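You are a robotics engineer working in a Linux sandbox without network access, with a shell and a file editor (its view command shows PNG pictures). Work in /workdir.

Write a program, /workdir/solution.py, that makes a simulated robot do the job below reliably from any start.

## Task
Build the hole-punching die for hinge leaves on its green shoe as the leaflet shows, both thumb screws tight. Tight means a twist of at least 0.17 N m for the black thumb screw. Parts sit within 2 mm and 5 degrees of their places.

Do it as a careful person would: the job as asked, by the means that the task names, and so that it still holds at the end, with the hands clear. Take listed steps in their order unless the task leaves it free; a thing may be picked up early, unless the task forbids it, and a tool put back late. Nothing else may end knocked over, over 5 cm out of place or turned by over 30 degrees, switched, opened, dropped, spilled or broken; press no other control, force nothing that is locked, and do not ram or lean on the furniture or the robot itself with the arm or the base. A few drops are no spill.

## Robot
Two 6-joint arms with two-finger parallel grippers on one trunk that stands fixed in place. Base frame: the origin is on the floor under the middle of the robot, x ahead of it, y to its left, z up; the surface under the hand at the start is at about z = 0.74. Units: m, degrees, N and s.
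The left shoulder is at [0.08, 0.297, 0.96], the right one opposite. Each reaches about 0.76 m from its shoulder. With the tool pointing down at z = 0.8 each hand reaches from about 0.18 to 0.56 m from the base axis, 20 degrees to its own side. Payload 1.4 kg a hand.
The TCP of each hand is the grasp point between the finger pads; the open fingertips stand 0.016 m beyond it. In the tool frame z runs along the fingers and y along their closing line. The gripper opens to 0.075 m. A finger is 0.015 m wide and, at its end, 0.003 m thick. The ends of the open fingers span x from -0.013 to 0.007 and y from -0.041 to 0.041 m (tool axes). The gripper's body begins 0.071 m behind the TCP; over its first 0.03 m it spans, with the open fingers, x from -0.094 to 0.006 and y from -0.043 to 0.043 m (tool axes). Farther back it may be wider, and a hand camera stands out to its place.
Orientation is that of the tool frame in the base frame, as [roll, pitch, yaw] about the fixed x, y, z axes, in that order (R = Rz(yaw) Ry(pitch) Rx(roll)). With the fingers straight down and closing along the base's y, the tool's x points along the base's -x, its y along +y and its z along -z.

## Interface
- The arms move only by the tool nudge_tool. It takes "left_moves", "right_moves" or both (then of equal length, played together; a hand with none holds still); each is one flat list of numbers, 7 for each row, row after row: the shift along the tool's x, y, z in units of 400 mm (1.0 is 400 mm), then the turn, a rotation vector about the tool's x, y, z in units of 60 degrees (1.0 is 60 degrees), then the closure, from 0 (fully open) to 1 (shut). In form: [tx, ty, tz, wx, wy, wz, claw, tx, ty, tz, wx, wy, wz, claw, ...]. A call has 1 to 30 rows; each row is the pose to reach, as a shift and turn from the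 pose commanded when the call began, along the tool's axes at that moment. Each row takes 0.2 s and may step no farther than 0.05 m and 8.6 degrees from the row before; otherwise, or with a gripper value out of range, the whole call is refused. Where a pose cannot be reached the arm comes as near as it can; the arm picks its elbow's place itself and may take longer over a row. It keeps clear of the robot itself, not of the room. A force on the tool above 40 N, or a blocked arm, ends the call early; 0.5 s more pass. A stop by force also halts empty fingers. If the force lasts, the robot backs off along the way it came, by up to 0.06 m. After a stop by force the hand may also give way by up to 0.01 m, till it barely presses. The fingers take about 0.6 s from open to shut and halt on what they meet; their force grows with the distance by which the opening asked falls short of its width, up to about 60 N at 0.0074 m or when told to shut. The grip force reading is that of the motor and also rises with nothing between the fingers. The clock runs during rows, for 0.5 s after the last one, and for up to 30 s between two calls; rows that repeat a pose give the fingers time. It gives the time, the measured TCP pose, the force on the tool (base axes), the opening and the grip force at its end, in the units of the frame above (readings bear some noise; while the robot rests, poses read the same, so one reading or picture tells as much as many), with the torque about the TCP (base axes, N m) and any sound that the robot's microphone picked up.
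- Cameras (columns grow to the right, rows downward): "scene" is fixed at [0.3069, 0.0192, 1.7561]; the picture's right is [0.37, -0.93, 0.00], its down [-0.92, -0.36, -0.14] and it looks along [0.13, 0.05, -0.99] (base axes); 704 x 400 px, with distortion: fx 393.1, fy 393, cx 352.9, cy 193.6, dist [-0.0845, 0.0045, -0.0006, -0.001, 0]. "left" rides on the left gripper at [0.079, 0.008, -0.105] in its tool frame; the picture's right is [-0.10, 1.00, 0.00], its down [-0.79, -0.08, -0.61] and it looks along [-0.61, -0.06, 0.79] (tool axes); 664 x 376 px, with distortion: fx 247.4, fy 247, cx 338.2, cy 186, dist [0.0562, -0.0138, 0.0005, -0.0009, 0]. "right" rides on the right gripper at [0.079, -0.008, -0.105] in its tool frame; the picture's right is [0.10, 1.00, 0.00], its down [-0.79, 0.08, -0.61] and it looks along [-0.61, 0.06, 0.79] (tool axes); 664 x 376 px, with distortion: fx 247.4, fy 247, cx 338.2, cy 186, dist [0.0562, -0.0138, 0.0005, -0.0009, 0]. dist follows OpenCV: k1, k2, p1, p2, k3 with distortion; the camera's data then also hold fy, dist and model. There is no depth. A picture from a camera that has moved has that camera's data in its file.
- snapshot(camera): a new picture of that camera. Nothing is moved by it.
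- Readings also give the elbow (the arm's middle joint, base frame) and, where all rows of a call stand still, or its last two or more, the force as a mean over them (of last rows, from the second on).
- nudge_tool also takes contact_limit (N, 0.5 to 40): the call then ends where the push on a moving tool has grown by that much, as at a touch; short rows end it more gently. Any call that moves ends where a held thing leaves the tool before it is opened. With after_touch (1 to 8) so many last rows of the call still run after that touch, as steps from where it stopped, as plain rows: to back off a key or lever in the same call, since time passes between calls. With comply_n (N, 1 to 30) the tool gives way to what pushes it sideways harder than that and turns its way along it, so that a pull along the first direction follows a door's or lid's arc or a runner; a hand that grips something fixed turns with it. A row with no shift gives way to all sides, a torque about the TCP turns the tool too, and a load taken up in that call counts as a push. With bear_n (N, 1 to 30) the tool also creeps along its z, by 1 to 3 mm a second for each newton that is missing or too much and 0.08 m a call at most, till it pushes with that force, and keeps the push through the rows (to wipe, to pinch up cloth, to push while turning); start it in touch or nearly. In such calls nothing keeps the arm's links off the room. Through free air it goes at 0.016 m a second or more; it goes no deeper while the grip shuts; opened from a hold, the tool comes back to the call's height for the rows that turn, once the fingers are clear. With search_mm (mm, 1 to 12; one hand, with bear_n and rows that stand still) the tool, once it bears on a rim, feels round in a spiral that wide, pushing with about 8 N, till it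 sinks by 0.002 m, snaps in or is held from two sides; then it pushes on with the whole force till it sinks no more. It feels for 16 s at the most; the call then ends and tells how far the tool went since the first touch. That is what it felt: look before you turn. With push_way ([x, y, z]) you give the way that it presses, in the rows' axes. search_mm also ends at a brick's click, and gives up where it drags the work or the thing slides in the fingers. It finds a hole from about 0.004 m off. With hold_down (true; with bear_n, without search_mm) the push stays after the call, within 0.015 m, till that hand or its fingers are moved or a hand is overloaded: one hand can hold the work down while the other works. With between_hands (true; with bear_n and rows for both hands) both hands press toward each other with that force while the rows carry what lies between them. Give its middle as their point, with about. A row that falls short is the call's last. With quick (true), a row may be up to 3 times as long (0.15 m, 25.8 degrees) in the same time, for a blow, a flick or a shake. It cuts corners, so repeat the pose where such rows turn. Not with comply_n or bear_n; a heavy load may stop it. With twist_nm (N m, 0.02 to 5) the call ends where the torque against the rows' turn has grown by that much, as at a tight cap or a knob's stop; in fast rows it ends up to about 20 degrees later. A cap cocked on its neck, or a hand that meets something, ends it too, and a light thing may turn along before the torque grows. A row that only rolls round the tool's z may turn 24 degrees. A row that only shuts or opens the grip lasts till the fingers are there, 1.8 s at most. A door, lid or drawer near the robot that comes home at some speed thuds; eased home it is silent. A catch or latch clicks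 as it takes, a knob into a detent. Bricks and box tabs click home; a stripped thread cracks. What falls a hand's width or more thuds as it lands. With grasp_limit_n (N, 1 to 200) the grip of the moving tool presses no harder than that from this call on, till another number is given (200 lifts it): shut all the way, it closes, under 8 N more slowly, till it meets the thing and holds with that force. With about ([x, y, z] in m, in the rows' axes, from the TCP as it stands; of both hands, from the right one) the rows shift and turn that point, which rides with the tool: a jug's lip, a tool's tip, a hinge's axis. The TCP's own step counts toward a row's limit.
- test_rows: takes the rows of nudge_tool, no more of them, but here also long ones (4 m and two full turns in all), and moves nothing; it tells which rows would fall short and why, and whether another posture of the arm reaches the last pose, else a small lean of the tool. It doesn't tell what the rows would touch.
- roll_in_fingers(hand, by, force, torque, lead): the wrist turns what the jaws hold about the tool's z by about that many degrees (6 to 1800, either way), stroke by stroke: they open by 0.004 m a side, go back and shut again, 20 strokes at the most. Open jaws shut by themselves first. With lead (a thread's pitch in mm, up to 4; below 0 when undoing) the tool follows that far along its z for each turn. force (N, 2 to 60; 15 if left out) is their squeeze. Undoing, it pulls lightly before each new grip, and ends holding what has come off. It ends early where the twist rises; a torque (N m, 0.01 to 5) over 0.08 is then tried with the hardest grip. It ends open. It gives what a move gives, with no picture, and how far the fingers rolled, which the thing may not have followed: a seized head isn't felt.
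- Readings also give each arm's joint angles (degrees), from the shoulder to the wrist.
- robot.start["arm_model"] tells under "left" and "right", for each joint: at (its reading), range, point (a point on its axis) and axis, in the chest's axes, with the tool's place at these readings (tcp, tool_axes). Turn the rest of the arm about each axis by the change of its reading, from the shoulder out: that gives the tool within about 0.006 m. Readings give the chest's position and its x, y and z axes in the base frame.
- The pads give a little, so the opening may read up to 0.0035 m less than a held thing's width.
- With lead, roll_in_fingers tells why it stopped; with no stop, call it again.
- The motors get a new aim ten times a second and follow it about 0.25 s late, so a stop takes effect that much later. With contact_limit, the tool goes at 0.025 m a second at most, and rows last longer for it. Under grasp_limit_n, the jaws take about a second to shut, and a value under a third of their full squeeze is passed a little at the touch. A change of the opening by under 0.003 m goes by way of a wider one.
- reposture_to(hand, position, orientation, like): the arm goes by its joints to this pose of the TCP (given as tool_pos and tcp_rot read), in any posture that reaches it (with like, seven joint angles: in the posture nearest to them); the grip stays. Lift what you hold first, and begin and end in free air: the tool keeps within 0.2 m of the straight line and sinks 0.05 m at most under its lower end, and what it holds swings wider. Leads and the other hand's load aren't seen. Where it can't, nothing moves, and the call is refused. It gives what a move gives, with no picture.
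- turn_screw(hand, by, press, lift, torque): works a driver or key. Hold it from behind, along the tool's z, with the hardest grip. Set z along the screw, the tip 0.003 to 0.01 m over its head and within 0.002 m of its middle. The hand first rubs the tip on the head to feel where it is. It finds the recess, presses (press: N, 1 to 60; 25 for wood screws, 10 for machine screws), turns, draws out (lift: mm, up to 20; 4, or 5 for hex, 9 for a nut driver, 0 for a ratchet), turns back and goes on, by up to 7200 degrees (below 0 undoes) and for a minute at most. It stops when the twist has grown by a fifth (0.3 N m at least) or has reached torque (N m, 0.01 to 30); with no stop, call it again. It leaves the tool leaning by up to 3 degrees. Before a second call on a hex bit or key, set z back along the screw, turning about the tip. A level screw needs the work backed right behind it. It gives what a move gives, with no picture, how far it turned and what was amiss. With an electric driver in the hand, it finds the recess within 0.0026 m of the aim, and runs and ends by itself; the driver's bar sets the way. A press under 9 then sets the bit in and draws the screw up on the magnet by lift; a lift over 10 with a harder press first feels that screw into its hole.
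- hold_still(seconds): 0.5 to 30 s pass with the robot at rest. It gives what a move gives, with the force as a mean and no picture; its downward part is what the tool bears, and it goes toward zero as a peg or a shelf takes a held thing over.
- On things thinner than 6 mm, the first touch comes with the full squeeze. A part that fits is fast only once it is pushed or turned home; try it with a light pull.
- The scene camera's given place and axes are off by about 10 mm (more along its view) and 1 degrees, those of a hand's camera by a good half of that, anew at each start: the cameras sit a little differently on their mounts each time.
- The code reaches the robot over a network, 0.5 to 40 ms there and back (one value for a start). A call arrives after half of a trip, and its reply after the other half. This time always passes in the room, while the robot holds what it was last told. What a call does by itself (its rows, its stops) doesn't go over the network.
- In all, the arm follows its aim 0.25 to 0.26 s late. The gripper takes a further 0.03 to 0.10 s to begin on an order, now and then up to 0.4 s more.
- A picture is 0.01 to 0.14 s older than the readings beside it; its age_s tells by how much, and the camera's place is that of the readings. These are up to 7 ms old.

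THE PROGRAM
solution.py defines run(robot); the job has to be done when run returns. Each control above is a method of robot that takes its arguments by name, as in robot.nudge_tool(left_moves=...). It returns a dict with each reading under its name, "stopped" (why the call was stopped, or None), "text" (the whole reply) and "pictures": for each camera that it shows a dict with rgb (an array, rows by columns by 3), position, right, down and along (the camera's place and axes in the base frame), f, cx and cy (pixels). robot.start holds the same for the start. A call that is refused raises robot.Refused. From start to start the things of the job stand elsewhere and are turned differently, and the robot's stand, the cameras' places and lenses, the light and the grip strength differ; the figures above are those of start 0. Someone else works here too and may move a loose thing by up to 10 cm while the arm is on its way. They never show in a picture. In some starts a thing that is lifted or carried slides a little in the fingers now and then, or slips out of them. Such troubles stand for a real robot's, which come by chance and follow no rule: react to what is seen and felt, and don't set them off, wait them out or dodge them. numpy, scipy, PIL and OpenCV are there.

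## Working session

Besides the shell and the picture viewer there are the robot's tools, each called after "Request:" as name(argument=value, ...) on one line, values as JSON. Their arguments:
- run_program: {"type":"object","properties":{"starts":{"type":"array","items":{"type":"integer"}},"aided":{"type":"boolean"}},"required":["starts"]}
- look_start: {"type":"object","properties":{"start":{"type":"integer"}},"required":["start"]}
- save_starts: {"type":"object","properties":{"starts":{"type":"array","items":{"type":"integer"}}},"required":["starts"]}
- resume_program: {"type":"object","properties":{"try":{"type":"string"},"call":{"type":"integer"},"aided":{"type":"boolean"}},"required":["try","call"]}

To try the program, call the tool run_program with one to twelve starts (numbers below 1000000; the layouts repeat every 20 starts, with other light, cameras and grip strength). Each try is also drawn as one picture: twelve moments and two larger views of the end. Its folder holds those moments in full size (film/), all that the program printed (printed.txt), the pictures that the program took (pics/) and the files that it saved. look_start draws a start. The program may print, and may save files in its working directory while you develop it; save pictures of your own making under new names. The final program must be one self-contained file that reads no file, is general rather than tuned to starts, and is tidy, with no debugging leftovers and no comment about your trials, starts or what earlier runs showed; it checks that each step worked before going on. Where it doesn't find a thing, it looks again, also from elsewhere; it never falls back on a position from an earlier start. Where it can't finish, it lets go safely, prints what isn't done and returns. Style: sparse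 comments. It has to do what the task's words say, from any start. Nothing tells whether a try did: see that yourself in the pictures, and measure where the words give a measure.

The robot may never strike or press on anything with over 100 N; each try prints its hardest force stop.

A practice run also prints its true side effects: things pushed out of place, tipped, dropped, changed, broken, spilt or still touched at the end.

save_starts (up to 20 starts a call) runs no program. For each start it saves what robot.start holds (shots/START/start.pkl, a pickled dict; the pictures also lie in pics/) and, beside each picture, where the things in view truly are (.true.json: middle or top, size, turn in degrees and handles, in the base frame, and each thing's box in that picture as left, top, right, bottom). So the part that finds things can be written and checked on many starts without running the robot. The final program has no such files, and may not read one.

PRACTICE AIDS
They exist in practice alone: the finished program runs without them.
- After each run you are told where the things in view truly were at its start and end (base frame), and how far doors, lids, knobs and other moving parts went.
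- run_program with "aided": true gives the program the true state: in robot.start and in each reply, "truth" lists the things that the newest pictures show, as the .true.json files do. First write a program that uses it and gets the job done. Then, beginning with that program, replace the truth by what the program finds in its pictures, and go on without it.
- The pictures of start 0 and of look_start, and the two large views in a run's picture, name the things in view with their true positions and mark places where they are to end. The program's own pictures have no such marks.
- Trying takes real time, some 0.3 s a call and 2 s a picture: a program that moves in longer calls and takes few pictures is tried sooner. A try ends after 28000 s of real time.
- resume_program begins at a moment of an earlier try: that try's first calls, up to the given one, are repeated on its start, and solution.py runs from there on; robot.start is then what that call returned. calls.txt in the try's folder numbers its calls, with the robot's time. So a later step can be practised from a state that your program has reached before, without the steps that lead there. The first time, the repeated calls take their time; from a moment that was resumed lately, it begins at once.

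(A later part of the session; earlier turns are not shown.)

```bash
cd /workdir && cat src/c_arm.py
```

```text
# ---------------------------------------------------------------- arms

# The errors of an arm: of its joints (fixed, under its weight, under a load, backlash, scale, unruly), its base and its camera.
OFFSET, SAG, YIELD, PLAY, GAIN, DRIFT, BASE, MOUNT = (slice(6 * i, 6 * i + 6) for i in range(8))
DRIFT_SIGMA = np.array([.05, .05, .07, .1, .1, .1])
STIFFNESS = np.array([80, 80, 80, 10, 10, 10.]) * DEG
HAND_SOLIDS = [Solid(corners((-94, 8), (-48, 48), (-69, -150))), Solid(corners((66, 100), (-26, 26), (-95, -126))),
               Solid(corners((8, 70), (-16, 16), (-103, -121)))]
FULL_OPENING = .075
GRIP = 45
MOST_LEAD = .085
# A joint trails its command by friction, friction under load, an offset and sag under load.
LEAD = np.array([[.42, 0, 0, 0], [.9, .06, -.1, 0], [.7, .04, -.2, 0], [.8, 0, -.1, 0], [.7, 0, 0, 0], [.62, 0, 0, 0]])
LEAD_SIGMA = np.array([[.1, 0, .05, 0], [.3, .04, .2, .04], [.2, .05, .2, .05],
                       [.2, .1, .2, .2], [.15, .1, .1, .2], [.15, .1, .1, .2]])
LEAD_SCATTER = np.array([.06, .25, .2, .15, .15, .15])


class Trouble(Exception):
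    pass


class State:
    """What the motors of one arm read."""

    def __init__(self, q, lag, opening, force):
        self.q, self.lag, self.opening, self.force = q, lag, opening, force


class Arm:
    def __init__(self, robot, world, name):
        self.robot, self.world, self.name = robot, world, name
        self.side = 1 if name == 'left' else -1
        self.errors = np.zeros(MOUNT.stop)
        self.errors[SAG] = [.05, .03, .03, .4, .4, .3]
        self.errors[YIELD] = [.05, .04, .03, .4, .5, .3]
        self.errors[PLAY] = [.14, .04, .02, .04, .1, .08]
        sigma = np.r_[[1, 1, 1.3, 1.8, 1.5, 1.5], [.02, .06, .15, .3, .3, .2], .2 * self.errors[YIELD],
                      [.03, .03, .03, .04, .04, .04], [.006] * 6, DRIFT_SIGMA, [.003] * 6, [.006] * 3, [.008] * 3]
        self.slot = world.add_states(np.diag(sigma ** 2))
        world.arms.append(self)
        along = unit(np.array([-.6094, -.0597 * self.side, .7906]))
        down = unit(cross(along, np.array([-.0975 * self.side, .9952, 0])))
        self.mount = np.array([.079, .0076 * self.side, -.1045]), np.c_[cross(down, along), down, along]
        self.lead = LEAD.copy()
        self.lead_covariance = [np.diag(sigma ** 2) for sigma in LEAD_SIGMA]
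        self.trim = np.zeros(3)
        self.adrift = True
        self.held = None
        self.claw = 0.
        self.state = None
        self.read(robot.start)
        self.command = self.state.q.copy()

    # What is known about the pose

    def read(self, reply, force=np.zeros(3), via=None):
        q = np.delete(reply[self.name + '_joint angles'], 2)
        p, R, points, axes = forward(self.side, q)
        read_R = Rotation.from_euler('xyz', reply[self.name + '_tcp_rot'], degrees=True).as_matrix()
        weight = 1 / np.array([1e-4] * 3 + [1e-3] * 3)
        J = jacobian(p, points, axes) * weight[:, None]
        miss = np.r_[reply[self.name + '_tool_pos'] - p, rotvec(read_R @ R.T)] * weight
        q = q + np.linalg.solve(J.T @ J + np.eye(6) / .04 ** 2, J.T @ miss)
        lag = np.zeros(6) if self.state is None else self.lag_at(q, via)
        if self.state is not None:
            self.wander(q - self.state.q)
        self.state = State(q, lag, reply[self.name + '_grip_width'], force + self.weight())
        self.twist = reply[self.name + '_torque'][2]
        self.felt = np.array(reply.get(self.name + '_mean force', reply[self.name + '_wrist_force']))  # DEV

    def weight(self):
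        return -9.8 * UP * (self.held.shape.mass if self.held else 0)

    def lag_at(self, q, via):
        """Where each joint stands in its backlash, from -1 to 1, once it has gone to q, last turning back at via."""
        lag, before = self.state.lag, self.state.q
        for after in (q,) if via is None else (via, q):
            lag, before = np.clip(lag + (after - before) / np.maximum(self.errors[PLAY], .03), -1, 1), after
        return lag

    def wander(self, step):
        """Lets the part of the joint errors that follows no rule change with the way gone."""
        if abs(step).max() < .01:
            return
        kept = np.exp(-norm(step) / 25 - .02)
        k = slice(self.slot.start + DRIFT.start, self.slot.start + DRIFT.stop)
        P = self.world.P
        P[k] *= kept
        P[:, k] *= kept
        P[k, k] += np.diag(DRIFT_SIGMA ** 2 * (1 - kept ** 2))
        self.errors[DRIFT] *= kept

    def correct(self, change):
        self.errors += change[self.slot]

    def error_terms(self, state):
        p, R, points, axes = forward(self.side, state.q)
        own, load = gravity_torque(R, points, axes), (cross(p - points, state.force) * axes).sum(1)
        return np.array([np.ones(6), own, load, -state.lag, state.q - [0, 60, 80, 20, 90, 0], np.ones(6)])

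    def joint_errors(self, terms):
        return (self.errors[:DRIFT.stop].reshape(-1, 6) * terms).sum(0)

    def base(self):
        R = rot(self.errors[BASE][3:])
        return self.errors[BASE][:3] + self.shoulder - R @ self.shoulder, R

    @property
    def shoulder(self):
        return np.array([.06, .3 * self.side, .96])

    def tool(self, state=None):
        """True pose of the tool, and its twist for a change of the filter's state."""
        state = state or self.state
        if not hasattr(state, 'terms'):
            state.terms = self.error_terms(state)
        p, R, points, axes = forward(self.side, state.q + self.joint_errors(state.terms))
        A = np.zeros((6, len(self.world.P)))
        own = A[:, self.slot]
        own[:, :DRIFT.stop] = np.tile(jacobian(p, points, axes), len(state.terms)) * state.terms.ravel()
        own[:, BASE] = lever(p - self.shoulder)
        shift, turn = self.base()
        return turn @ p + shift, turn @ R, A

    def camera_in_tool(self):
        return self.mount[0] + self.errors[MOUNT][:3], rot(self.errors[MOUNT][3:]) @ self.mount[1]

    def camera(self, state=None):
        p, R, A = self.tool(state)
        cp, cR = self.camera_in_tool()
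        A = lever(R @ cp) @ A
        A[:, self.slot][:, MOUNT] = twice(R)
        return p + R @ cp, R @ cR, A

    def solids(self, state=None, whole=True):
        state = state or self.state
        p, R, _ = self.tool(state)
        fingers = [(solid, p + R[:, 1] * sign * state.opening / 2, R) for sign in (1, -1) for solid in FINGER_SOLIDS[sign]]
        return fingers + [(solid, p, R) for solid in HAND_SOLIDS if whole]

    def angles(self, p, R):
        """Roughly the readings for a pose or for a stack of poses; nan where it is out of reach."""
        shift, turn = self.base()
        return inverse(self.side, (p - shift) @ turn, turn.T @ R) - self.errors[OFFSET]

    def joints_for(self, p, R, before=None):
        """The readings at which the tool truly has this pose."""
        rough, before = self.angles(p, R), before or self.state
        if np.isnan(rough).any():
            raise Trouble('a pose is out of reach')
        free = rough + self.errors[OFFSET] - self.joint_errors(self.error_terms(State(rough, before.lag, 0, self.weight())))
        lag = np.where(abs(free - before.q) > .03, np.sign(free - before.q), before.lag)
        return State(free + self.errors[PLAY] * (lag - before.lag), lag, before.opening, self.weight())

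    def look(self):
        return View(self.robot.snapshot(camera=self.name)['pictures'][self.name], self)

    def calibrate_mount(self, views):
        """Finds how the camera sits on the hand from the fingers' outline in the mean of some pictures."""
        view = views[-1]
        mean = View({'rgb': np.mean([v.rgb for v in views], 0).astype(np.uint8), 'f': view.focal[0], 'fy': view.focal[1],
                     'cx': view.centre[0], 'cy': view.centre[1], 'dist': view.dist}, self)
        mean.state = view.state
        lines = []
        for sign in (1, -1):
            V = (FINGER_OUTLINE + [0, view.state.opening / MM / 2, 0]) * [1, sign, 1]
            lines += [segment(V[i], V[i + 1], 2.5) for i in (0, 1, 2, 4, 5, 6)]
        lines, known, fits = np.vstack(lines) * MM, self.errors[MOUNT].copy(), []
        for shift in np.vstack([np.zeros(3), corners(*[(-6 * MM, 6 * MM)] * 3)]):
            self.errors[MOUNT] = known + np.r_[shift, 0, 0, 0]
            for _ in range(3):
                mean.locate()
                outline = Outline(mean, None, self.tool(view.state), lines, np.zeros(len(lines), bool))
                outline.prepare()
                change, learnt = self.world.align([outline])
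                self.errors[MOUNT] += change[self.slot][MOUNT]
            fits.append((outline.fit, self.errors[MOUNT].copy(), learnt))
        dev('print', 'mount', [fit[0] for fit in fits], max(fits, key=lambda fit: fit[0])[1][:3] / MM)  # DEV
        _, self.errors[MOUNT], learnt = max(fits, key=lambda fit: fit[0])
        self.world.P -= (learnt + learnt.T) / 2

    # Motion

    def distance(self, a, b):
        return norm(forward(self.side, a)[0] - forward(self.side, b)[0])

    def moves(self, rows):
        p0, R0 = forward(self.side, self.command)[:2]
        poses = [forward(self.side, q)[:2] for q in rows]
        return {self.name + '_moves': [float(x) for p, R in poses
                                       for x in (*(R0.T @ (p - p0) / .4), *(rotvec(R0.T @ R) / DEG / 60), self.claw)]}

    def send(self, commands, force=np.zeros(3), via=None, **options):
        """Plays joint commands as rows, cut into steps that the tool accepts."""
        rows, before = [], self.command
        last = forward(self.side, before)[:2]
        for q in commands:
            p, R = forward(self.side, q)[:2]
            count = int(max(norm(p - last[0]) / .045, norm(rotvec(last[1].T @ R)) / DEG / 7.8)) + 1
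            rows += [before + (q - before) * (k + 1) / count for k in range(count)]
            before, last = q, (p, R)
        for i in range(0, len(rows), 30):
            reply = self.robot.nudge_tool(**self.moves(rows[i:i + 30]), **options)
            self.command = rows[i:i + 30][-1]
            self.read(reply, force, via if i + 30 >= len(rows) else None)
            if reply['stopped'] or 'out of reach' in reply['text']:
                self.adrift = True
                if reply['stopped'] or norm(forward(self.side, self.command)[0] - reply[self.name + '_tool_pos']) > 6 * MM:
                    self.command = self.rest(self.state.q)
                    raise Trouble(reply['stopped'] or 'the arm fell short')
        return reply

    def reposture(self, q):
        """Goes to joint readings by an absolute order, after which the commanded pose is known again."""
        p, R = forward(self.side, q)[:2]
        orientation = Rotation.from_matrix(R).as_euler('xyz', degrees=True)
        self.read(self.robot.reposture_to(hand=self.name, position=p.tolist(), orientation=orientation.tolist(),
                                          like=np.insert(q, 2, 0).tolist()))
        self.command, self.adrift = q, False

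    def anchor(self):
        self.reposture(self.rest(self.state.q))

    def allows(self, path):
        """Whether the robot's own body leaves room for these joint readings."""
        try:
            return "robot's body" not in self.robot.test_rows(**self.moves(path))['text']
        except self.robot.Refused:
            return True

    def give(self, q, force):
        """By how much the joints yield to a force on the tool."""
        p, _, points, axes = forward(self.side, q)
        return (cross(p - points, force) * axes).sum(1) / STIFFNESS

    def lead_terms(self, q, way):
        _, R, points, axes = forward(self.side, q)
        torque = gravity_torque(R, points, axes)
        return np.c_[way, way * abs(torque), np.ones(6), torque]

    def rest(self, q, way=np.zeros(6)):
        """The command under which the joints come to q, going this way against their friction."""
        return q + (self.lead_terms(q, way) * self.lead).sum(1) - self.give(q, self.weight())

    def learn_lead(self, command, stretch):
        q, way = self.state.q, np.sign(stretch)
        terms, miss = self.lead_terms(q, way), command - self.rest(q, way)
        for j in np.flatnonzero((abs(stretch) > 1) & (abs(miss) < 1.5)):
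            spread = self.lead_covariance[j] @ terms[j]
            gain = spread / (terms[j] @ spread + LEAD_SCATTER[j] ** 2)
            self.lead[j] += gain * miss[j]
            self.lead_covariance[j] -= np.outer(gain, spread)

    def learn_trim(self, miss):
        """Takes in by how much a landing fell short of its aim."""
        self.trim = np.clip(self.trim + .4 * np.clip(miss, -2.5 * MM, 2.5 * MM), -3.75 * MM, 3.75 * MM)

    def leading(self, path, push=0.):
        """Commands that take the joints through a path while the tool pushes down, and each joint's last stretch."""
        commands, stretch, before = [], np.zeros(6), self.state.q
        for q in path:
            step = (q - before) * (abs(q - before) > .03)
            stretch, before = step + stretch * (step * stretch >= 0), before + step
            commands.append(self.rest(q, np.sign(stretch)) - self.give(q, push * UP))
        return commands, stretch

    def turning_point(self, path, stretch):
        return np.where(abs(stretch) > .5, path[-1] - stretch, self.state.q)

    def follow(self, path, hold=3, trim=0.):
        """Goes through joint readings and eases the motors there. Returns by how much the joints fell short."""
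        commands, stretch = self.leading(path)
        commands = [c + trim for c in commands]
        self.send(commands + commands[-1:] * hold + [self.rest(path[-1])], via=self.turning_point(path, stretch))
        if not self.adrift and self.distance(path[-1], self.state.q) > .02:
            self.ease()
            raise Trouble('the hand has met something')
        if hold >= 2:
            self.learn_lead(commands[-1], stretch)
        return path[-1] - self.state.q

    def line(self, *legs, state=None):
        """Joint readings along straight legs, each given by the true pose at its end and the length of its steps."""
        state = state or self.state
        p0, R0, _ = self.tool(state)
        path = []
        for p, R, step in legs:
            w = rotvec(R0.T @ R)
            count = int(max(norm(p - p0) / step, norm(w) / DEG / 6)) + 1
            for t in (np.arange(count) + 1) / count:
                state = self.joints_for(p0 + (p - p0) * t, R0 @ rot(w * t), state)
                path.append(state.q)
            p0, R0 = p, R
        return path

    def approach(self, p, R):
        """Joint readings that come down on a pose, each joint from the same side every time, so that its friction repeats."""
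        tip, _, points, axes = forward(self.side, self.joints_for(p, R).q)
        J = jacobian(tip, points, axes)[:3]
        step = np.array([.9, 2, 2, 0, 0, 1.8])
        step[3:5] = np.linalg.lstsq(J[:2, 3:5], -J[:2] @ step, rcond=.2)[0]
        step[3:5] = np.copysign(abs(step[3:5]).clip(1, 6), step[3:5])
        q = self.joints_for(p, R, State(self.joints_for(p, R).q - step, -np.sign(step), 0, self.weight())).q
        descent = [np.clip(q - step * t, JOINT_LOW, JOINT_HIGH) for t in (1, 1, *np.linspace(1, 0, 7))]
        return self.line((p + 12 * MM * UP, R, .012)) + descent

    def bear(self, path, push=0.):
        """Goes through joint readings toward something, and stays against it."""
        commands, stretch = self.leading(path, push)
        self.send(commands + commands[-1:] * 2, push * UP, self.turning_point(path, stretch))

    def press(self, more):
        """Pushes down harder by so many N, as far as the command may lead the soft joints."""
        change = -self.give(self.state.q, UP)
        room = MOST_LEAD - self.distance(self.command, self.state.q)
        more = np.clip(room / self.distance(self.command + change, self.command), 0, more)
        self.send([self.command + change * more * t for t in (.35, .7, 1, 1, 1)], self.state.force - self.weight() + more * UP)

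    def shoulder_twist(self, q):
        p, _, points, axes = forward(self.side, q)
        return jacobian(p, points, axes)[:, 1]

    def dip(self, depth):
        """Lowers the tool by the shoulder alone; the other joints stay stuck where they are."""
        step = np.eye(6)[1] * depth / -self.shoulder_twist(self.state.q)[2]
        self.bear([self.state.q + step * t for t in (.4, .7, 1)])

    def ease(self):
        self.send([(self.command + self.rest(self.state.q)) / 2] + [self.rest(self.state.q)] * 2)

    def spans(self, body):
        return -4 * MM < self.state.opening - body.shape.width < (2 if body.shape.round else 18) * MM

    def set_opening(self, opening):
        self.claw = float(np.clip(1 - opening / FULL_OPENING, 0, 1))

    def grip(self, opening, force=GRIP):
        self.set_opening(opening)
        self.send([self.command] * 2, grasp_limit_n=force)
```

```bash
cd /workdir && sed -n 328,570p src/f_job.py
```

```text
            if self.traces:
                self.examine(self.traces.pop(0), 4, .145, SURE)
            elif leads:
                _, glimpsed, middle = max(leads, key=lambda lead: lead[0])
                self.leads = [lead for lead in self.leads if norm(lead[2] - middle) > .03]
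                self.examine(middle, 3, .07, least + .05)
                self.world.doubts.append((glimpsed, middle))
            else:
                self.examine(self.patches.pop(0), 2, .145, SURE)
        self.traces.clear()

    def examine(self, middle, count, half, sure):
        dev('print', 'SEEK', self.missing(), middle, count)  # DEV
        views = self.peer(middle, count)
        self.world.all('rack')[0].loosen([1, 1, 0], 0)
        self.refit(views)
        self.find_parts(Search(self.world, views, middle, (half, half), count > 2), sure)

    def peer(self, target, count):
        """Pictures of a patch from several sides."""
        options = [(arm, *option) for arm in self.arms for option in zip(*vantages(arm, self.relief(.08), target, 55, .26)[:4])]
        ways = np.array([unit(eye - target) for *_, eye, _ in options])
        cost = np.array([cost + 2 * (1 - in_sight(self.world, eye, target[None] + .02 * UP, [])) if cost < 5 else cost + 2
                         for *_, eye, cost in options])
        views = []
        for _ in range(min(3 * count, len(options))):
            k = cost.argmin()
            arm, p, R = options[k][:3]
            cost += 4 * np.exp(8 * (ways @ ways[k] - 1))
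            if len(views) < count and arm.allows([arm.joints_for(p, R).q]):
                self.travel(arm, p, R)
                views.append(arm.look())
        return views

    def settle(self, body):
        """Takes in that a round part stands in the rack, or stands or lies on what is under it."""
        shape = body.shape
        if not shape.round:
            return
        for rack in self.world.all('rack'):
            for hole in holes_for(shape):
                if lean(body.R[:, 2]) < 20 and norm((rack.point(*hole) - body.p) * [1, 1, .3]) < 6 * MM:
                    body.loosen([.5, .5, 8], .5)
                    return body.tie(rack, hole, [.8, .8, .2], 4)
        middle, angle = body.middle(), lean(body.R[:, 2])
        under = Relief([b for b in self.world.lying() if not b.shape.round], middle, (.06, .06), MM)
        if abs(angle - 90) < 45:
            p, R = (x[0] for x in shape.laid(under, middle[None], bearing(body.R[None, :, 2])))
            height, rest = (p + R @ shape.centre)[2], lean(R[:, 2])
            near = abs(angle - rest) < 16 and -12 * MM < middle[2] - height < 5 * MM
        else:
            height, rest = under.height(middle) + shape.height / 2, 180 * (angle > 90)
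            near = abs(angle - rest) < 9 and abs(middle[2] - height) < 4 * MM
        if near:
            body.loosen([.5, .5, 2], 2)
            body.rest_at(height, rest)

    def watch(self, worker, targets, path):
        """Brings the other hand to where its camera sees the work from the side. Tells whether there is such a place."""
        arm, target = self.other(worker), targets.mean(0)
        self.regain(arm)
        p, R, eyes, cost, centres = vantages(arm, self.relief(), target, 30, .15)
        own, now = worker.camera()[0] - target, arm.camera()
        across = lambda eye: 3 * (unit(eye - target) @ unit(own)) ** 2
        hands = worker.solids(State(path[-1], worker.state.lag, worker.state.opening, np.zeros(3)))
        sight = lambda eye: in_sight(self.world, eye, targets, hands)
        C = (target - now[0]) @ now[1]
        if (norm(C) < .27 and abs(C[0]) < .8 * C[2] and -.6 < C[1] / C[2] < 0 and across(now[0]) < 1.3
                and self.gap(worker, path) > ARM_GAP and sight(now[0]) > .75 and not self.setbacks):
            return True
        cost = self.shaken(cost + across(eyes) + NO_WAY * (gap_between(centres, spheres_along(worker, path)) < ARM_GAP + .01))
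        best = [k for k in np.argsort(cost)[:40 * len(targets) // 6] if cost[k] < NO_WAY]
        for k in sorted(best, key=lambda k: cost[k] + 6 * (1 - sight(eyes[k])))[:6]:
            try:
                route = self.route(arm, p[k], R[k])
            except Trouble:
                continue
            if self.gap(arm, route) > ARM_GAP and arm.allows(route[-1:]):
                arm.follow(route, 2)
                return True
        return False

    def eyes_on(self, worker, points, path):
        rings = points[:, None] + circle(0, 0, 2 * MM, 8 * MM, 6)[:, :3]
        return [worker] + [self.other(worker)] * self.watch(worker, rings.reshape(-1, 3), path)

    # Taking

    def take(self, body, arm, grasp):
        """Grips a part with the tool at the given pose in the part's frame."""
        pose = lambda: (body.point(*grasp[0]), body.R @ grasp[1])
        p, R = pose()
        opening = Station(body, body.p, body.R, 0, True).opening(p, R)
        arm.set_opening(opening)
        self.travel(arm, raised(arm, self.relief(), p, R), R, [arm.joints_for(p, R).q])
        body.loosen([1.5, 1.5, .1], [.1, .1, 1])
        if 0 <= self.look([arm], body) < SEEN and not self.world.doubted(body.kind, body.middle()):
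            raise self.lose(body)
        self.lower(arm, *pose())
        self.look([arm], body)
        arm.grip(0, GRIP if body.shape.round else 60)
        dev('print', '   grip', arm.state.opening / MM)  # DEV
        if not arm.spans(body):
            arm.grip(max(opening, arm.state.opening + 6 * MM))
            self.rise(arm)
            raise self.lose(body)
        body.pass_to(arm)
        arm.held, body.misses = body, 0
        body.centre_in_hand()

    def lift(self, arm):
        self.rise(arm)
        self.sight_load(arm, [arm], 1, 3)

    def lose(self, body):
        self.traces.append(body.middle() * [1, 1, 0] + (TABLE + .01) * UP)
        self.patches = sorted(PATCHES, key=lambda patch: norm(patch - self.traces[-1]))
        self.world.doubt(body)
        return Trouble(f'the {body.kind} is not where it should be')

    def check_load(self, arm):
        body = arm.held
        if not arm.spans(body):
            body.pass_to(None)
            arm.held = None
            raise self.lose(body)

    # Putting

    def sight_load(self, arm, eyes, shift, turn):
        """Finds how the part lies in the fingers, allowing for more and more of a slide."""
        self.check_load(arm)
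        for scale in (1, 3):
            arm.held.loosen([shift * scale, .1, shift * scale], [.2, turn * scale, .2])
            if self.look(eyes, arm.held) > SEEN + .1:
                return

    def put(self, arm, place):
        """Sets the held part into a place and lets go. Returns the hands that see it."""
        body = arm.held
        for _ in range(2):
            like = self.attitude(arm, place)
            top, turn = place.entry()
            hover = carrying(body, top + hover_of(body) * UP, turn, like)
            down, up = carrying(body, *place.home(), like), (raised(arm, self.relief(), *hover), hover[1])
            onward = [arm.joints_for(*pose).q for pose in (up, down, hover)]
            self.travel(arm, *hover, onward)
            eyes = self.eyes_on(arm, place.tops(), onward)
            self.stir()
            self.sight_load(arm, eyes, len(eyes), 2 * len(eyes))
            if norm(carrying(body, *place.home(), like)[0] - down[0]) < 5 * MM:
                break
        if not place.guides:
            arm.bear(arm.approach(*carrying(body, top - 2.5 * MM * UP, turn, like)))
            arm.ease()
        elif not (self.insert if body.shape.round else self.thread)(arm, place, like, eyes):
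            self.rise(arm)
            raise Trouble(f'the {body.kind} does not go in')
        self.check_load(arm)
        self.let_go(arm)
        return eyes

    def insert(self, arm, place, like, eyes):
        """Lowers the held round part onto its guide again and again till it goes in. Tells whether it did."""
        body, hunt, strays, pushes = arm.held, Hunt(self.world.random, MM), 0, 0
        for _ in range(16):
            aim = hunt.aim + arm.trim
            arm.bear(arm.approach(*place.aimed(body, aim, like, 2.5 * MM)))
            landed, blocked, pushed = place.offset(body), place.depth(body) < -3 * MM, False
            dev('print', '   landed', landed / [MM, MM, DEG], place.depth(body) / MM, 'aim', hunt.aim / [MM, MM, DEG], 'trim', arm.trim / [MM, MM, DEG])  # DEV
            if not blocked:
                arm.learn_trim(hunt.aim - landed)
            if blocked or hunt.distance(landed, hunt.aim) > 4 * MM:
                strays += 1
            elif hunt.distance(landed, hunt.aim) > 1.8 * MM and place.depth(body) < ENTERED:
                continue
            else:
                pushed = self.push_home(arm, place, aim, like, eyes)
                pushes += pushed
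            # A part that jams time after time is held askew, and slides home once it is let go.
            if self.is_down(arm, place, eyes, .75 if pushes < 3 else .4) and pushed:
                return True
            hunt.missed(place.offset(body))
            if place.depth(body) > 2 * ENTERED and place.guides[0].shape.round:
                self.suspects.add(place.guides[0])
            if strays > 3 or pushes > 5:
                break
        return False

    def thread(self, arm, place, like, eyes):
        """Dips the held plate onto its two guides again and again till both enter. Tells whether they did."""
        body, tops = arm.held, place.tops()
        hunt = Hunt(self.world.random, 1.7 * MM, norm(tops[0] - tops[1]) / 2)
        for _ in range(8):
            offset = self.poise(arm, place, hunt, like)
            for depth in (5 * MM, 9 * MM):
                if place.depth(body) < 0:
                    arm.dip(depth - place.depth(body))
            dev('print', '   landed', place.offset(body) / [MM, MM, DEG], place.depth(body) / MM, 'aim', hunt.aim / [MM, MM, DEG])  # DEV
            pushed = self.push_home(arm, place, hunt.aim, like, eyes)
            if not pushed:
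                arm.ease()
            elif self.is_down(arm, place, eyes, .75):
                return True
            if pushed or cocked(body) > 5 * MM:
                self.suspects |= set(place.guides)
            level = place.aimed(body, hunt.aim, like, place.depth(body) - cocked(body))
            if cocked(body) > ENTERED and joint_room(arm.angles(*level)) > 2:
                # Lifted as it is, the plate might wedge on its guide.
                arm.follow(arm.line((*level, 3 * MM)), 1)
            hunt.missed(offset)
            self.rise(arm, hover_of(body))
            self.stir()
            self.sight_load(arm, eyes, 1, 3)
        return False

    def poise(self, arm, place, hunt, like):
        """Brings a plate to rest over its guides, anew till a dip would land it on its aim. Returns where it would land."""
        body, trim = arm.held, np.zeros(6)
        p, R = place.aimed(body, hunt.aim, like, 0)
        twist = arm.shoulder_twist(arm.joints_for(p, R).q)
        back = twist * POISE / twist[2]
        for gain, slack in ((.8, .6), (.6, .7), (.4, .8), (.3, 1), (.3, 1.3), (.3, 1.6), (.3, 2)):
            trim = trim + gain * arm.follow(arm.approach(p + back[:3], rot(back[3:]) @ R), 2, trim).clip(-.6, .6)
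            slope = lever(body.point() - arm.tool()[0]) @ twist
            offset = place.offset(body) + slope[[0, 1, 5]] * place.depth(body) / slope[2]
            dev('print', '   poised', (offset - hunt.aim) / [MM, MM, DEG], place.depth(body) / MM, 'cocked', cocked(body) / MM, 'trim', trim, 'tops', ((place.tops() - self.shoe.p) @ self.shoe.R / MM)[:, :2].ravel())  # DEV
            if hunt.distance(offset, hunt.aim) < slack * MM:
                break
        return offset

    def push_home(self, arm, place, aim, like, eyes):
        """Pushes a part that has landed home, if it enters. Tells whether it was pushed."""
        try:
            if not (self.peg_enters(arm, place) if arm.held.shape.round else self.plate_enters(arm, place, eyes)):
                return False
            arm.bear(arm.line((*place.aimed(arm.held, aim, like), 5 * MM)), 1.5)
            arm.press(7)
            dev('print', '   pushed', (arm.held.point() - place.home()[0]) / MM, arm.felt)  # DEV
        except Trouble:
            if not arm.adrift:
                raise
            dev('print', '   STOPPED in contact')  # DEV
```

```bash
cd /workdir && sed -n 570,806p src/f_job.py
```

```text
            dev('print', '   STOPPED in contact')  # DEV
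            arm.anchor()
        return True

    def peg_enters(self, arm, place):
        body = arm.held
        arm.press(4)
        dev('print', '   pressed', place.offset(body) / [MM, MM, DEG], place.depth(body) / MM, arm.felt)  # DEV
        if abs(place.depth(body)) < 2.5 * MM:
            body.touch(place.guides[0], place.entry()[0][2] - .4 * MM)
        return place.depth(body) > ENTERED

    def plate_enters(self, arm, place, eyes):
        """Presses lightly, as a plate turns in the fingers if only one end goes in. Both ends must be seen to sink."""
        body = arm.held
        for pressed in range(4):
            if pressed:
                arm.press(1.5)
                dev('print', '   pressed', place.offset(body) / [MM, MM, DEG], place.depth(body) / MM, arm.felt)  # DEV
            if place.depth(body) > ENTERED:
                self.stir()
                self.sight_load(arm, eyes, .5, 3)
                dev('print', '   ends', place.depth(body) / MM, cocked(body) / MM)  # DEV
                if place.depth(body) - 1.2 * cocked(body) > 2.4 * MM:
                    return True
                if cocked(body) > ENTERED:
                    break
        return False

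    def is_down(self, arm, place, eyes, share):
        """Eases off and looks whether the held part has gone this share of its way, or nearly all of it."""
        arm.ease()
        self.stir()
        self.sight_load(arm, eyes, .5, 1.5)
        way = (place.entry()[0] - place.home()[0])[2]
        dev('print', '   seen', place.offset(arm.held) / [MM, MM, DEG], place.depth(arm.held) / MM)  # DEV
        return place.depth(arm.held) > min(share * way, way - 5 * MM)

    def stir(self, scale=1):
        """Allows for the play of the parts that are in. A dowel or pillar leans with the plates on it, or else rights itself."""
        plates = {body: [b for b in self.riders(body.kind, body.seat) if not b.shape.round]
                  for body in self.world.bodies if body.seat}
        for body in plates:
            play, wobbly = scale * (.15 + 10 * max(body.seat.point[2], 0)), body.seat.point[2] < 0
            turn = np.array([3, 3, 0] if wobbly else [.4, .4, 0] if body.shape.round else [.1, .1, .3])
            body.loosen([play, play, .1], scale * turn)
            body.tie(self.shoe, body.seat.point, [4 * play, 4 * play, 9], scale * (.9 if wobbly and not plates[body] else 2))
        for body in plates:
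            for plate in plates[body]:
                body.pierce(plate, body.seat.point[1])

    def let_go(self, arm):
        body = arm.held
        opening = Station(body, *body.pose()[:2], 0, False).opening(*arm.tool()[:2])
        body.pass_to(None)
        arm.held = None
        try:
            arm.grip(opening)
            self.rise(arm)
        except Trouble:
            if not arm.adrift:
                raise
            self.regain(arm)

    def seat(self, arm, place):
        body = arm.held
        self.confirm(body, place, self.put(arm, place))

    def confirm(self, body, place, eyes):
        """Sees that a part that was let go is home."""
        if not body.shape.round and body.R[:, 1] @ self.shoe.R[:, 1] < 0:
            body.R = body.R @ yawed(180)
        self.stir()
        body.loosen(4, 4)
        body.tie(place.base, place.point, [1.2, 1.2, 2], 1.5)
        share = self.look(eyes, body)
        dev('print', '   left at', (body.p - place.home()[0]) / MM, lean(body.R[:, 2]))  # DEV
        if share < SEEN or not place.admit(body):
            self.review(body)
            if not place.admit(body):
                raise Trouble(f'the {body.kind} is not home')

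    def riders(self, kind, place):
        """The parts that sit on the guide of this kind that belongs in a place."""
        is_it = lambda guide: guide.kind == kind and norm((guide.point() - place.home()[0])[:2]) < .012
        return [b for b in self.world.bodies if b.seat and any(map(is_it, b.seat.guides))]

    def check_guide(self, guide):
        """Looks whether a part that jammed on a guide has drawn it out of the shoe."""
        views = self.peer(guide.point(z=guide.shape.height), 3)
        self.stir(2)
        self.refit(views)
        self.world.bodies.remove(guide)
        drawn, p, R = self.world.trial(guide.kind, guide.p * [1, 1, 0] + SHOE_TOP * UP, guide.R, views)
        self.world.bodies.append(guide)
        dev('print', 'GUIDE', guide, guide.certainty(views), 'drawn', drawn, p)  # DEV
        dev('views', views, None)  # DEV
        riders = self.riders(guide.kind, guide.seat)
        if drawn > max(guide.certainty(views), FAIR):
            guide.p, guide.R, guide.seat = p, R, None
            guide.loosen(2, 2)
        elif guide.certainty(views) < LIKELY and all(body.shape.round for body in riders):
            for body in riders + [guide]:
                self.lose(body)

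    def work_in(self, arm, place):
        """Works a guide back into the shoe without drawing it out of the parts that sit on it."""
        body = arm.held
        eyes = self.eyes_on(arm, body.point(z=body.shape.height - .02)[None], [arm.state.q])
        self.sight_load(arm, eyes, 1, 3)
        home = self.insert(arm, place, arm.tool()[1], eyes)
        self.let_go(arm)
        if not home:
            raise Trouble(f'the {body.kind} does not go back in')
        self.confirm(body, place, eyes)

    def has_dropped_in(self, kind, place):
        """Looks whether a part that was lost near its place sits in it after all."""
        home = place.home()
        if kind not in self.missing() or not any(norm((trace - home[0])[:2]) < .04 for trace in self.traces):
            return False
        views = self.peer(home[0] + SHAPES[kind].height * UP, 3)
        self.stir()
        self.refit(views)
        body = self.world.add(kind, *place.home(), [1.5, 1.5, 2.5], 1.5)
        self.refit(views)
        dev('print', 'DROPPED IN?', body, body.certainty(views))  # DEV
        dev('views', views, None)  # DEV
        if body.certainty(views) < SURE or not place.admit(body):
            self.world.bodies.remove(body)
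        return body.seat is not None

    def put_down(self, arm, place):
        body = arm.held
        eyes = self.put(arm, place)
        self.detours += 1
        body.loosen(2, 3)
        if self.look(eyes, body) < SEEN + .1 or abs(body.R[2, 2]) < .7:
            self.review(body)
        self.settle(body)

    # Tightening

    def swing_about(self, screw):
        """The hand, its grasp of a screw, and the spins through which it can turn it clockwise."""
        grasps, home = self.grasps['screw'], self.shoe.point(*screw.seat.point[:2], SCREW_HOME)
        cost = self.shaken(Station(screw, home, EYE, .02, True).costs(grasps)) + grasps.cost[:, None]
        options = []
        for span in (12, 9, 6, 3):
            worst = np.max([np.roll(cost, -k, 2) for k in range(span + 1)], 0)
            options += [(worst.flat[k] + 60 / span, span, *np.unravel_index(k, worst.shape)) for k in np.argsort(worst, None)[:5]]
        for cost, span, a, i, j in sorted(options):
            arm, spins = self.arms[a], np.linspace(j + span, j, 2 * span + 1) * 10
            grasp = [(turn @ grasps.p[i], turn @ grasps.R[i]) for turn in yawed(spins)]
            self.regain(arm)
            if cost < NO_WAY and arm.allows([arm.joints_for(home + p, R).q for p, R in grasp[::span]]):
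                dev('print', 'SWING', a, cost, span, lean(-grasps.R[i][:, 2]))  # DEV
                return arm, grasp
        raise Trouble('the hands find no way to turn the screw')

    def tighten(self, screw):
        """Turns a screw stroke by stroke till the fingers slip on it at a twist that is high enough."""
        arm, grasp = self.swing_about(screw)
        poses = lambda: [(np.r_[screw.seat.home()[0][:2], screw.p[2]] + p, R, .05) for p, R in grasp]
        opening, (p, R, _) = screw.shape.width + 14 * MM, poses()[0]
        arm.set_opening(opening)
        self.travel(arm, p + .02 * UP, R, [arm.joints_for(*pose[:2]).q for pose in poses()[::3]])
        self.sight_screw(arm, screw)
        self.lower(arm, *poses()[0][:2])
        idle = []
        for end in range(STROKE + 1, len(grasp) + 1, STROKE):
            arm.bear(arm.line(*poses()[end - STROKE:end]))
            idle.append(arm.twist)
        twists = [0]
        for _ in range(480 // len(grasp)):
            arm.follow(arm.line(*poses()[end - 1::-1]), 2)
            self.sight_screw(arm, screw)
            try:
                arm.grip(0, min(32 + 10 * sum(t > .4 * TIGHT for t in twists[:-1]), 60))
                end, twist = self.stroke(arm, screw, poses(), idle)
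            finally:
                arm.grip(opening)
            twists.append(twist)
            if min(twists[-2:]) > TIGHT:
                break
        self.rise(arm)
        self.sight_screw(arm, screw)
        screw.tight = min(twists[-2:]) > TIGHT and screw.p[2] - self.shoe.p[2] < SCREW_HOME + 2 * MM
        if not screw.tight:
            raise Trouble('the screw does not come tight')

    def stroke(self, arm, screw, poses, idle):
        """Turns the gripped screw in steps, so that the fingers slip only briefly. Returns where it ends, and the twist."""
        if not arm.spans(screw):
            raise Trouble('the fingers missed the screw')
        for end, friction in zip(range(STROKE + 1, len(poses) + 1, STROKE), idle):
            arm.bear(arm.line(*poses[end - STROKE:end]), 3)
            twist = arm.twist - friction
            dev('print', '   stroke', (screw.p - self.shoe.p) @ self.shoe.R / MM, twist, arm.felt)  # DEV
            if twist > TIGHT:
                break
        arm.ease()
        return end, twist

    def sight_screw(self, arm, screw):
        for scale in (1, 3):
            self.stir(scale)
            screw.loosen([0, 0, .6 * scale], 0)
            if self.look([arm], screw) > SEEN:
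                return
        self.rise(arm)
        self.check_top()
        raise self.lose(screw)

    def check_top(self):
        plate = self.world.all('top plate')[0]
        views = self.peer(plate.middle(), 3)
        self.stir(2)
        self.refit(views)
        dev('views', views, None)  # DEV
        dev('print', 'CENTRE', [self.stray(s) / MM for s in self.world.all('screw')], plate.certainty(views))  # DEV
        if plate.certainty(views) < FAIR:
            raise Trouble('the top plate is not to be seen in its place')

    def stray(self, screw):
        """How far the top plate holds a screw from its place."""
        return (self.world.all('top plate')[0].point(*screw.seat.point[:2], .014) - screw.seat.home()[0]) * [1, 1, 0]

    def centre(self):
        """Tightening twists the plates in the play of the pillars. Checks them, and pushes them back by a screw's head."""
        self.check_top()
        screw = max(self.world.all('screw'), key=lambda screw: norm(self.stray(screw)))
        self.centred = norm(self.stray(screw)) < (1.1 + .12 * min(self.detours + self.setbacks, 7)) * MM
        if not self.centred:
            self.detours += 1
            self.nudge(screw, unit(self.stray(screw)))
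```

```bash
cd /workdir && cat src/e_plan.py
```

```text
# ---------------------------------------------------------------- planning

def finger_points():
    """Points on the back of one finger, in its own frame."""
    points = []
    for z in (16, 12, 7, 1, -6, -14, -23, -33, -45, -58, -71):
        back, thick = np.interp(z, (-71, -10.5, 16), (-84, -30, -7)), np.interp(z, (-71, -10.5, 16), (33, 7.8, 2.8))
        points += [(x, thick, z) for x in np.linspace(back, 6, int((6 - back) / 9) + 2)] + [(back, 0, z), (6, 0, z)]
    return np.array(points) * MM


FINGER_POINTS = finger_points()
HAND_POINTS = MM * np.vstack([corners(np.linspace(-94, 8, 8), np.linspace(-45, 45, 7), (-70,)),
                              corners((-94, 8), np.linspace(-48, 48, 7), (-88, -106, -125, -150)),
                              corners((-60, -26), (-48, 48), (-100, -150)), corners((20, 35, 50), (-14, 14), (-103,)),
                              corners((66, 83, 100), (-24, -8, 8, 24), (-95, -126)),
                              corners((-85, -44, 0, 35), (-35, 0, 35), (-175, -215))])
ARM_SPHERES = np.array([(0, 0, 0), (-10, 0, -45), (0, 0, -90), (-70, 0, -90), (85, 0, -115), (0, 0, -166), (-44, 0, -166)]) * MM
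ARM_RADII = np.array([20, 40, 50, 78, 30, 45, 40, 40, 40, 40, 40]) * MM
ARM_GAP = .04
NO_WAY = 1e3


def both_fingers(opening):
    """Points on the fingers at one opening, or at each of several."""
    points = FINGER_POINTS + np.multiply.outer(opening, EYE[1] / 2)[..., None, :]
    return np.concatenate([points, points * [1, -1, 1]], -2)


def placed(points, p, R):
    return points.astype(np.float32) @ R.swapaxes(-1, -2).astype(np.float32) + p[..., None, :].astype(np.float32)


def depth_in(relief, X, margin):
    """How far each set of points must rise to clear the things by this margin."""
    return (relief.height(X, margin) - X[..., 2]).max(-1)


def spheres(side, q, p, R):
    """Centres of spheres that cover hand, wrist and forearm."""
    hand = placed(ARM_SPHERES, p, R)
    out = yawed(-side * q[..., 0])[..., 0]
    upper, last = (np.sin(a * DEG)[..., None] * out + np.cos(a * DEG)[..., None] * UP for a in (q[..., 1], q[..., 1:4].sum(-1)))
    elbow, wrist = np.array([.06, .3 * side, .96]) + .02 * out + .264 * upper, hand[..., -1, :] - .074 * last
    return np.concatenate([hand] + [(wrist + (elbow - wrist) * t)[..., None, :] for t in (0, .25, .5, .75)], -2)


def spheres_along(arm, path):
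    poses = [forward(arm.side, q)[:2] for q in path]
    return spheres(arm.side, np.array(path), np.array([p for p, _ in poses]), np.array([R for _, R in poses]))


def gap_between(many, others):
    """For each pose of one arm, the least gap to any of the poses of the other."""
    radii = np.tile(ARM_RADII, len(others))
    return (norm(many[:, :, None] - others.reshape(-1, 3), axis=-1) - ARM_RADII[:, None] - radii).min((1, 2))


def trunk_room(centres):
    """Roughly how far wrist and camera stay from the trunk."""
    wrist, camera = centres[..., 6, :], centres[..., 4, :]
    return np.minimum(np.hypot(wrist[..., 0] - .12, np.maximum(wrist[..., 2] - .97, 0) * .6) - .125,
                      np.hypot(camera[..., 0] - .09, np.maximum(.88 - camera[..., 2], 0)) - .06)


def posture_cost(arm, p, R, lift, least_room=4):
    """How awkward tool poses are for an arm, which must also rise by lift."""
    q, risen = arm.angles(p, R), arm.angles(p + lift * UP, R)
    room = np.minimum(joint_room(q), joint_room(risen))
    q, elbow = np.nan_to_num(q), np.nan_to_num(np.minimum(q, risen)[..., 2])
    trunk = trunk_room(spheres(arm.side, q, p, R))
    tilt = lean(-R[..., 2])
    cost = (tilt / 35) ** 2 * (1 + (R[..., 2, 0] > 0)) + (q[..., 5] / 90) ** 2 + (np.maximum(16 - room, 0) / 6) ** 2
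    cost += (np.maximum(58 - elbow, 0) / 14) ** 2
    cost += np.maximum(.015 - trunk, 0) * 100 + np.maximum(-arm.side * p[..., 1], 0) * 5
    return np.where((room > least_room) & (trunk > -.03), cost, NO_WAY)


def pad_cover(points, p, R):
    """For each tool pose, how many of the points lie between the pads."""
    x, _, z = np.moveaxis((points - p[:, None]).astype(np.float32) @ R.astype(np.float32) / MM, -1, 0)
    inset = np.minimum(np.minimum(6 - x, 16 - z), (x + 7 + .87 * (16 - z)) * .75)
    return (np.clip(inset / 2 + .5, 0, 1) * (z > -12)).sum(1)


class Grasps:
    """Ways to hold a part: tool poses in its frame, each of which may be spun about its z."""

    def __init__(self, p, R, cost, spins, given=False):
        self.p, self.R, self.cost, self.spins, self.given = p, R, cost, yawed(spins), given

    @classmethod
    def of_round(cls, shape):
        tilt, depth, tip = (a.ravel() for a in np.meshgrid(np.arange(-135, 136, 7.5), (-6, -4, -2, 0, 2, 5, 8, 12), range(3)))
        R = tool_axes(0, tilt)
        p = np.outer(shape.height - depth * MM, UP) - apply(R, np.array([(-1, 0, 8), (-4.5, 0, 13.5), (3.5, 0, 13.5)])[tip] * MM)
        widest = shape.pieces[(shape.pieces[:, ::2] == shape.radius).all(1)][0]
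        contact = pad_cover(np.outer(np.arange(widest[1], widest[3], .5 * MM), UP), p, R) / 2
        good = contact > 4.2
        return cls(p[good], R[good], (12 / contact[good]) ** 2, np.arange(0, 360, 10))

    @classmethod
    def of_plate(cls, shape):
        """Across the width; askew or rolled ones serve to fetch a plate from the edge of the reach."""
        tilt, rise, roll, askew = (a.ravel() for a in np.meshgrid(np.arange(-45, 53, 7.5), (-1, 2, 4, 6), (-12, -6, 0, 6, 12),
                                                                  (-28, -14, 0, 14, 28)))
        R = turned(1, roll) @ tool_axes(90 + askew, tilt)
        p = (np.outer(rise, UP) - apply(R, np.c_[6.5 * np.sign(tilt) - .5, 0 * tilt, 0 * tilt + 16])) * MM
        contact = np.min([pad_cover(corners((x,), np.arange(-50, 50, 2) * MM, np.arange(1, shape.height / MM, 2) * MM), p, R)
                          for x in (-shape.width / 2, shape.width / 2)], 0) / 4
        good, along = contact > 3, np.array([-45, -30, -18, -8, 0, 8, 18, 30, 45])
        cost = (12 / contact[good]) ** 2 + abs(roll[good]) / 2 + abs(askew[good]) / 3
        p = p[good] + np.outer(along, EYE[1])[:, None] * MM
        return cls(np.vstack(p), np.tile(R[good], (len(along), 1, 1)), np.hstack(cost + (along[:, None] / 9) ** 2), [0, 180])

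    @classmethod
    def in_hand(cls, body):
        return cls((-body.p @ body.R)[None], body.R.T[None], np.zeros(1), np.arange(0, 360, 5 if body.shape.round else 180), True)

    def at(self, p, R):
        """Tool poses for every grasp and spin."""
        turn = (R @ self.spins)[None]
        return p + apply(turn, self.p[:, None]), turn @ self.R[:, None]


class Station:
    """A pose at which a part is taken or left, with the cost of each way of holding it there."""

    def __init__(self, body, p, R, lift, taking, guided=False):
        self.world, self.shape, self.p, self.R = body.world, body.shape, p, R
        self.lift, self.taking, self.guided = lift, taking, guided
        others = self.world.lying(but=body)
        middle = p + R @ body.shape.centre
        self.near = Relief(others, middle, (.13, .17), MM)
        self.far = Relief(others, middle, (.3, .3), 3 * MM)
        for solid in body.shape.solids:
            self.far.add(solid, p, R)
        self.gaps = (7 * MM, 3 * MM) if taking else (4 * MM, 2 * MM)

    def slant(self, R):
        """The angle between the fingers' closing line and the width of a plate."""
        return np.arccos(abs(R[..., 1] @ self.R[:, 0]).clip(.5, 1)) * (not self.shape.round)

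    def crowding(self, p, R):
        """The cost of nearness to other things, and the opening that the fingers should have."""
        X = placed(HAND_POINTS, p, R)
        room = -depth_in(self.far, X, 6 * MM)
        cost = np.where(room > 2 * MM, np.maximum(.015 - room, 0) * 150 + (depth_in(self.far, X, 15 * MM) > 0), NO_WAY)
        width = self.shape.width / np.cos(self.slant(R)) + .022 * np.tan(self.slant(R))
        best, openings = np.full(len(p), NO_WAY), width + 2 * self.gaps[0]
        for gap, extra in zip(self.gaps, (0, 1.5)):
            k = np.flatnonzero((cost < NO_WAY) & (best > extra))
            X = placed(both_fingers(width[k] + 2 * gap), p[k], R[k])
            room = -depth_in(self.near, X, MM)
            own = np.where(room > .4 * MM, extra + np.maximum(2 * MM - room, 0) * 500, NO_WAY)
            own += sum(weight * (depth_in(self.near, X, margin * MM) > 0) for margin, weight in ((2, 2), (4, 1), (8, .4)))
            openings[k] = np.where(own < best[k], width[k] + 2 * gap, openings[k])
            best[k] = np.minimum(best[k], own)
        return cost + best, openings

    def opening(self, p, R):
        return self.crowding(p[None], R[None])[1][0]

    def costs(self, grasps, wanted=True):
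        """Cost by arm, grasp and spin. More is put up with for a grasp that is already made."""
        p, R = grasps.at(self.p + UP * (3 * MM if grasps.given else 0 if self.taking else MM), self.R)
        total = np.full((2, *p.shape[:2]), NO_WAY)
        fit = abs(R[..., 2, 1]) < .3 if self.shape.round else self.slant(R) < (5 if self.guided else 90) * DEG
        usable = fit & np.reshape(wanted, (-1, 1)) & (R[..., 2, 2] < -.35) & (p[..., 2] > TABLE)
        p, R = p[usable], R[usable]
        posture = np.array([posture_cost(arm, p, R, self.lift, 1 if grasps.given else 4) for arm in self.world.arms])
        reached = np.flatnonzero(posture.min(0) < NO_WAY)
        for k in np.array_split(reached, len(reached) // 1000 + 1):
            posture[:, k] += self.crowding(p[k], R[k])[0] + (R[k, 2, 1] / .15) ** 2 * self.shape.round
        total[:, usable] = np.minimum(posture, NO_WAY)
        return total


def outer_points(arm):
    opening = max(arm.state.opening, (1 - arm.claw) * FULL_OPENING)
    points = [HAND_POINTS, both_fingers(opening)]
    if arm.held:
        shape = arm.held.shape
        points.append(np.vstack([shape.points, shape.lines[:, :3]]) @ arm.held.R.T + arm.held.p)
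    return np.vstack(points)


def raised(arm, relief, p, R, gap=.012):
    """The lowest point above p, within reach, at which the hand and its load clear the things by a gap."""
    rise = depth_in(relief, placed(outer_points(arm), p, R), 9 * MM + gap / 2) + gap
    rises = np.linspace(np.clip(rise, 0, .2), 0, 12)
    reached = joint_room(arm.angles(p + np.outer(rises, UP), np.tile(R, (12, 1, 1)))) > 2
    return p + UP * rises[reached.argmax()] * reached.any()


def way_out(arm, relief, p, R):
    """p, or a point beside it if the reach ends there below the tops of things."""
    shifts = .035 * corners((0, -1, 1), (0, -1, 1), (0, .5, 1))
    cost = sum(np.maximum(depth_in(relief, placed(outer_points(arm), p + t * shifts, R), t * 12 * MM) + 4 * MM, 0)
               for t in (.25, .5, 1))
    cost[1:] += MM + NO_WAY * (joint_room(arm.angles(p + shifts, np.tile(R, (len(shifts), 1, 1)))) < 2)[1:]
    return p + shifts[cost.argmin()]


def between(corners_of_path, step=5.):
    path = []
    for a, b in zip(corners_of_path, corners_of_path[1:]):
        count = int(abs(b - a).max() / step) + 1
        path += [a + (b - a) * (k + 1) / count for k in range(count)]
    return path


def crossing(arm, relief, start, goal, gap):
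    """Joint readings that lead over the things from one raised pose to another; slowly if the gap cannot be kept."""
    points, ways = outer_points(arm), []
    lower = min(start[0][2], goal[0][2])
    for rise, back in [(0, 0)] + [(rise, back) for rise in (.025, .05, .08, .11, .14, .18) for back in (0, .7)]:
        ends = []
        for p, R in (start, goal):
            up = max(lower + rise - p[2], 0)
            ends += [(p, R), (p + up * (UP - back * unit((p - arm.shoulder) * [1, 1, 0])), R)]
        if rise and min(joint_room(arm.angles(*pose)) for pose in ends[1::2]) < 2:
            continue
        turns = [arm.joints_for(*ends[k]).q for k in (0, 1, 3, 2)]
        samples = between(turns, 1.5)
        p, R = (np.array(x) for x in zip(*(arm.tool(State(q, arm.state.lag, 0, arm.weight()))[:2] for q in samples)))
        X, trunk = placed(points, p, R), trunk_room(spheres(arm.side, np.array(samples), p, R))
        near, close = depth_in(relief, X, 6 * MM + gap / 2) + gap - 3 * MM, depth_in(relief, X, 12 * MM) + 12 * MM
        cost = np.maximum([near, 20 * close, (min(trunk[0], trunk[-1], 0) - trunk) / 10], 0).sum()
        if close.max() < 11 * MM:
            speed = np.interp(near.max(), (2 * MM, 12 * MM), (6.5, 2.5))
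            ways.append((cost, between(turns[:2]) + turns[1:2] + between(turns[1:3], speed) + between(turns[2:])))
            if cost == 0:
                break
    if not ways:
        raise Trouble('there is no free way')
    return min(ways, key=lambda way: way[0])[1]


def in_sight(world, eye, targets, hands):
    """The share of the target points that nothing hides."""
    seen = np.ones(len(targets), bool)
    solids = [(solid, *b.pose()[:2]) for b in world.bodies for solid in b.shape.solids]
    for solid, p, R in solids + hands:
        seen &= ~solid.hides((eye - p) @ R, (targets - p) @ R, -.3 * MM)
    return seen.mean()


def vantages(arm, relief, target, best_elevation, best_distance):
    """Tool poses from which the arm's camera sees a point past its fingers, with their costs."""
    heading, elevation, distance, aside, above = (a.ravel() for a in np.meshgrid(
        np.arange(-120, 121, 15), (25, 35, 45, 55, 70), (.15, .19, .24, .3, .36), (-35, 0, 35), (14, 27)))
    R = tool_axes(heading + aside, 52.4 + above - elevation)
    eyes = target - distance[:, None] * (yawed(heading) @ turned(1, elevation))[..., 0]
    p = eyes - R @ arm.mount[0]
    cost = posture_cost(arm, p, R, 0) * .3 + abs(distance - best_distance) * 20 + abs(aside) / 100
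    cost += ((elevation - best_elevation) / 25) ** 2
    C = apply((R @ arm.mount[1]).swapaxes(1, 2), target - eyes)
    k = np.flatnonzero((cost < 100) & (abs(C[:, 1] / C[:, 2]) < .6))
    k = k[depth_in(relief, placed(outer_points(arm), p[k], R[k]), 24 * MM) < -.02]
    centres = spheres(arm.side, arm.angles(p[k], R[k]), p[k], R[k])
    free = trunk_room(centres) > .01
    return p[k][free], R[k][free], eyes[k][free], cost[k][free], centres[free]
```

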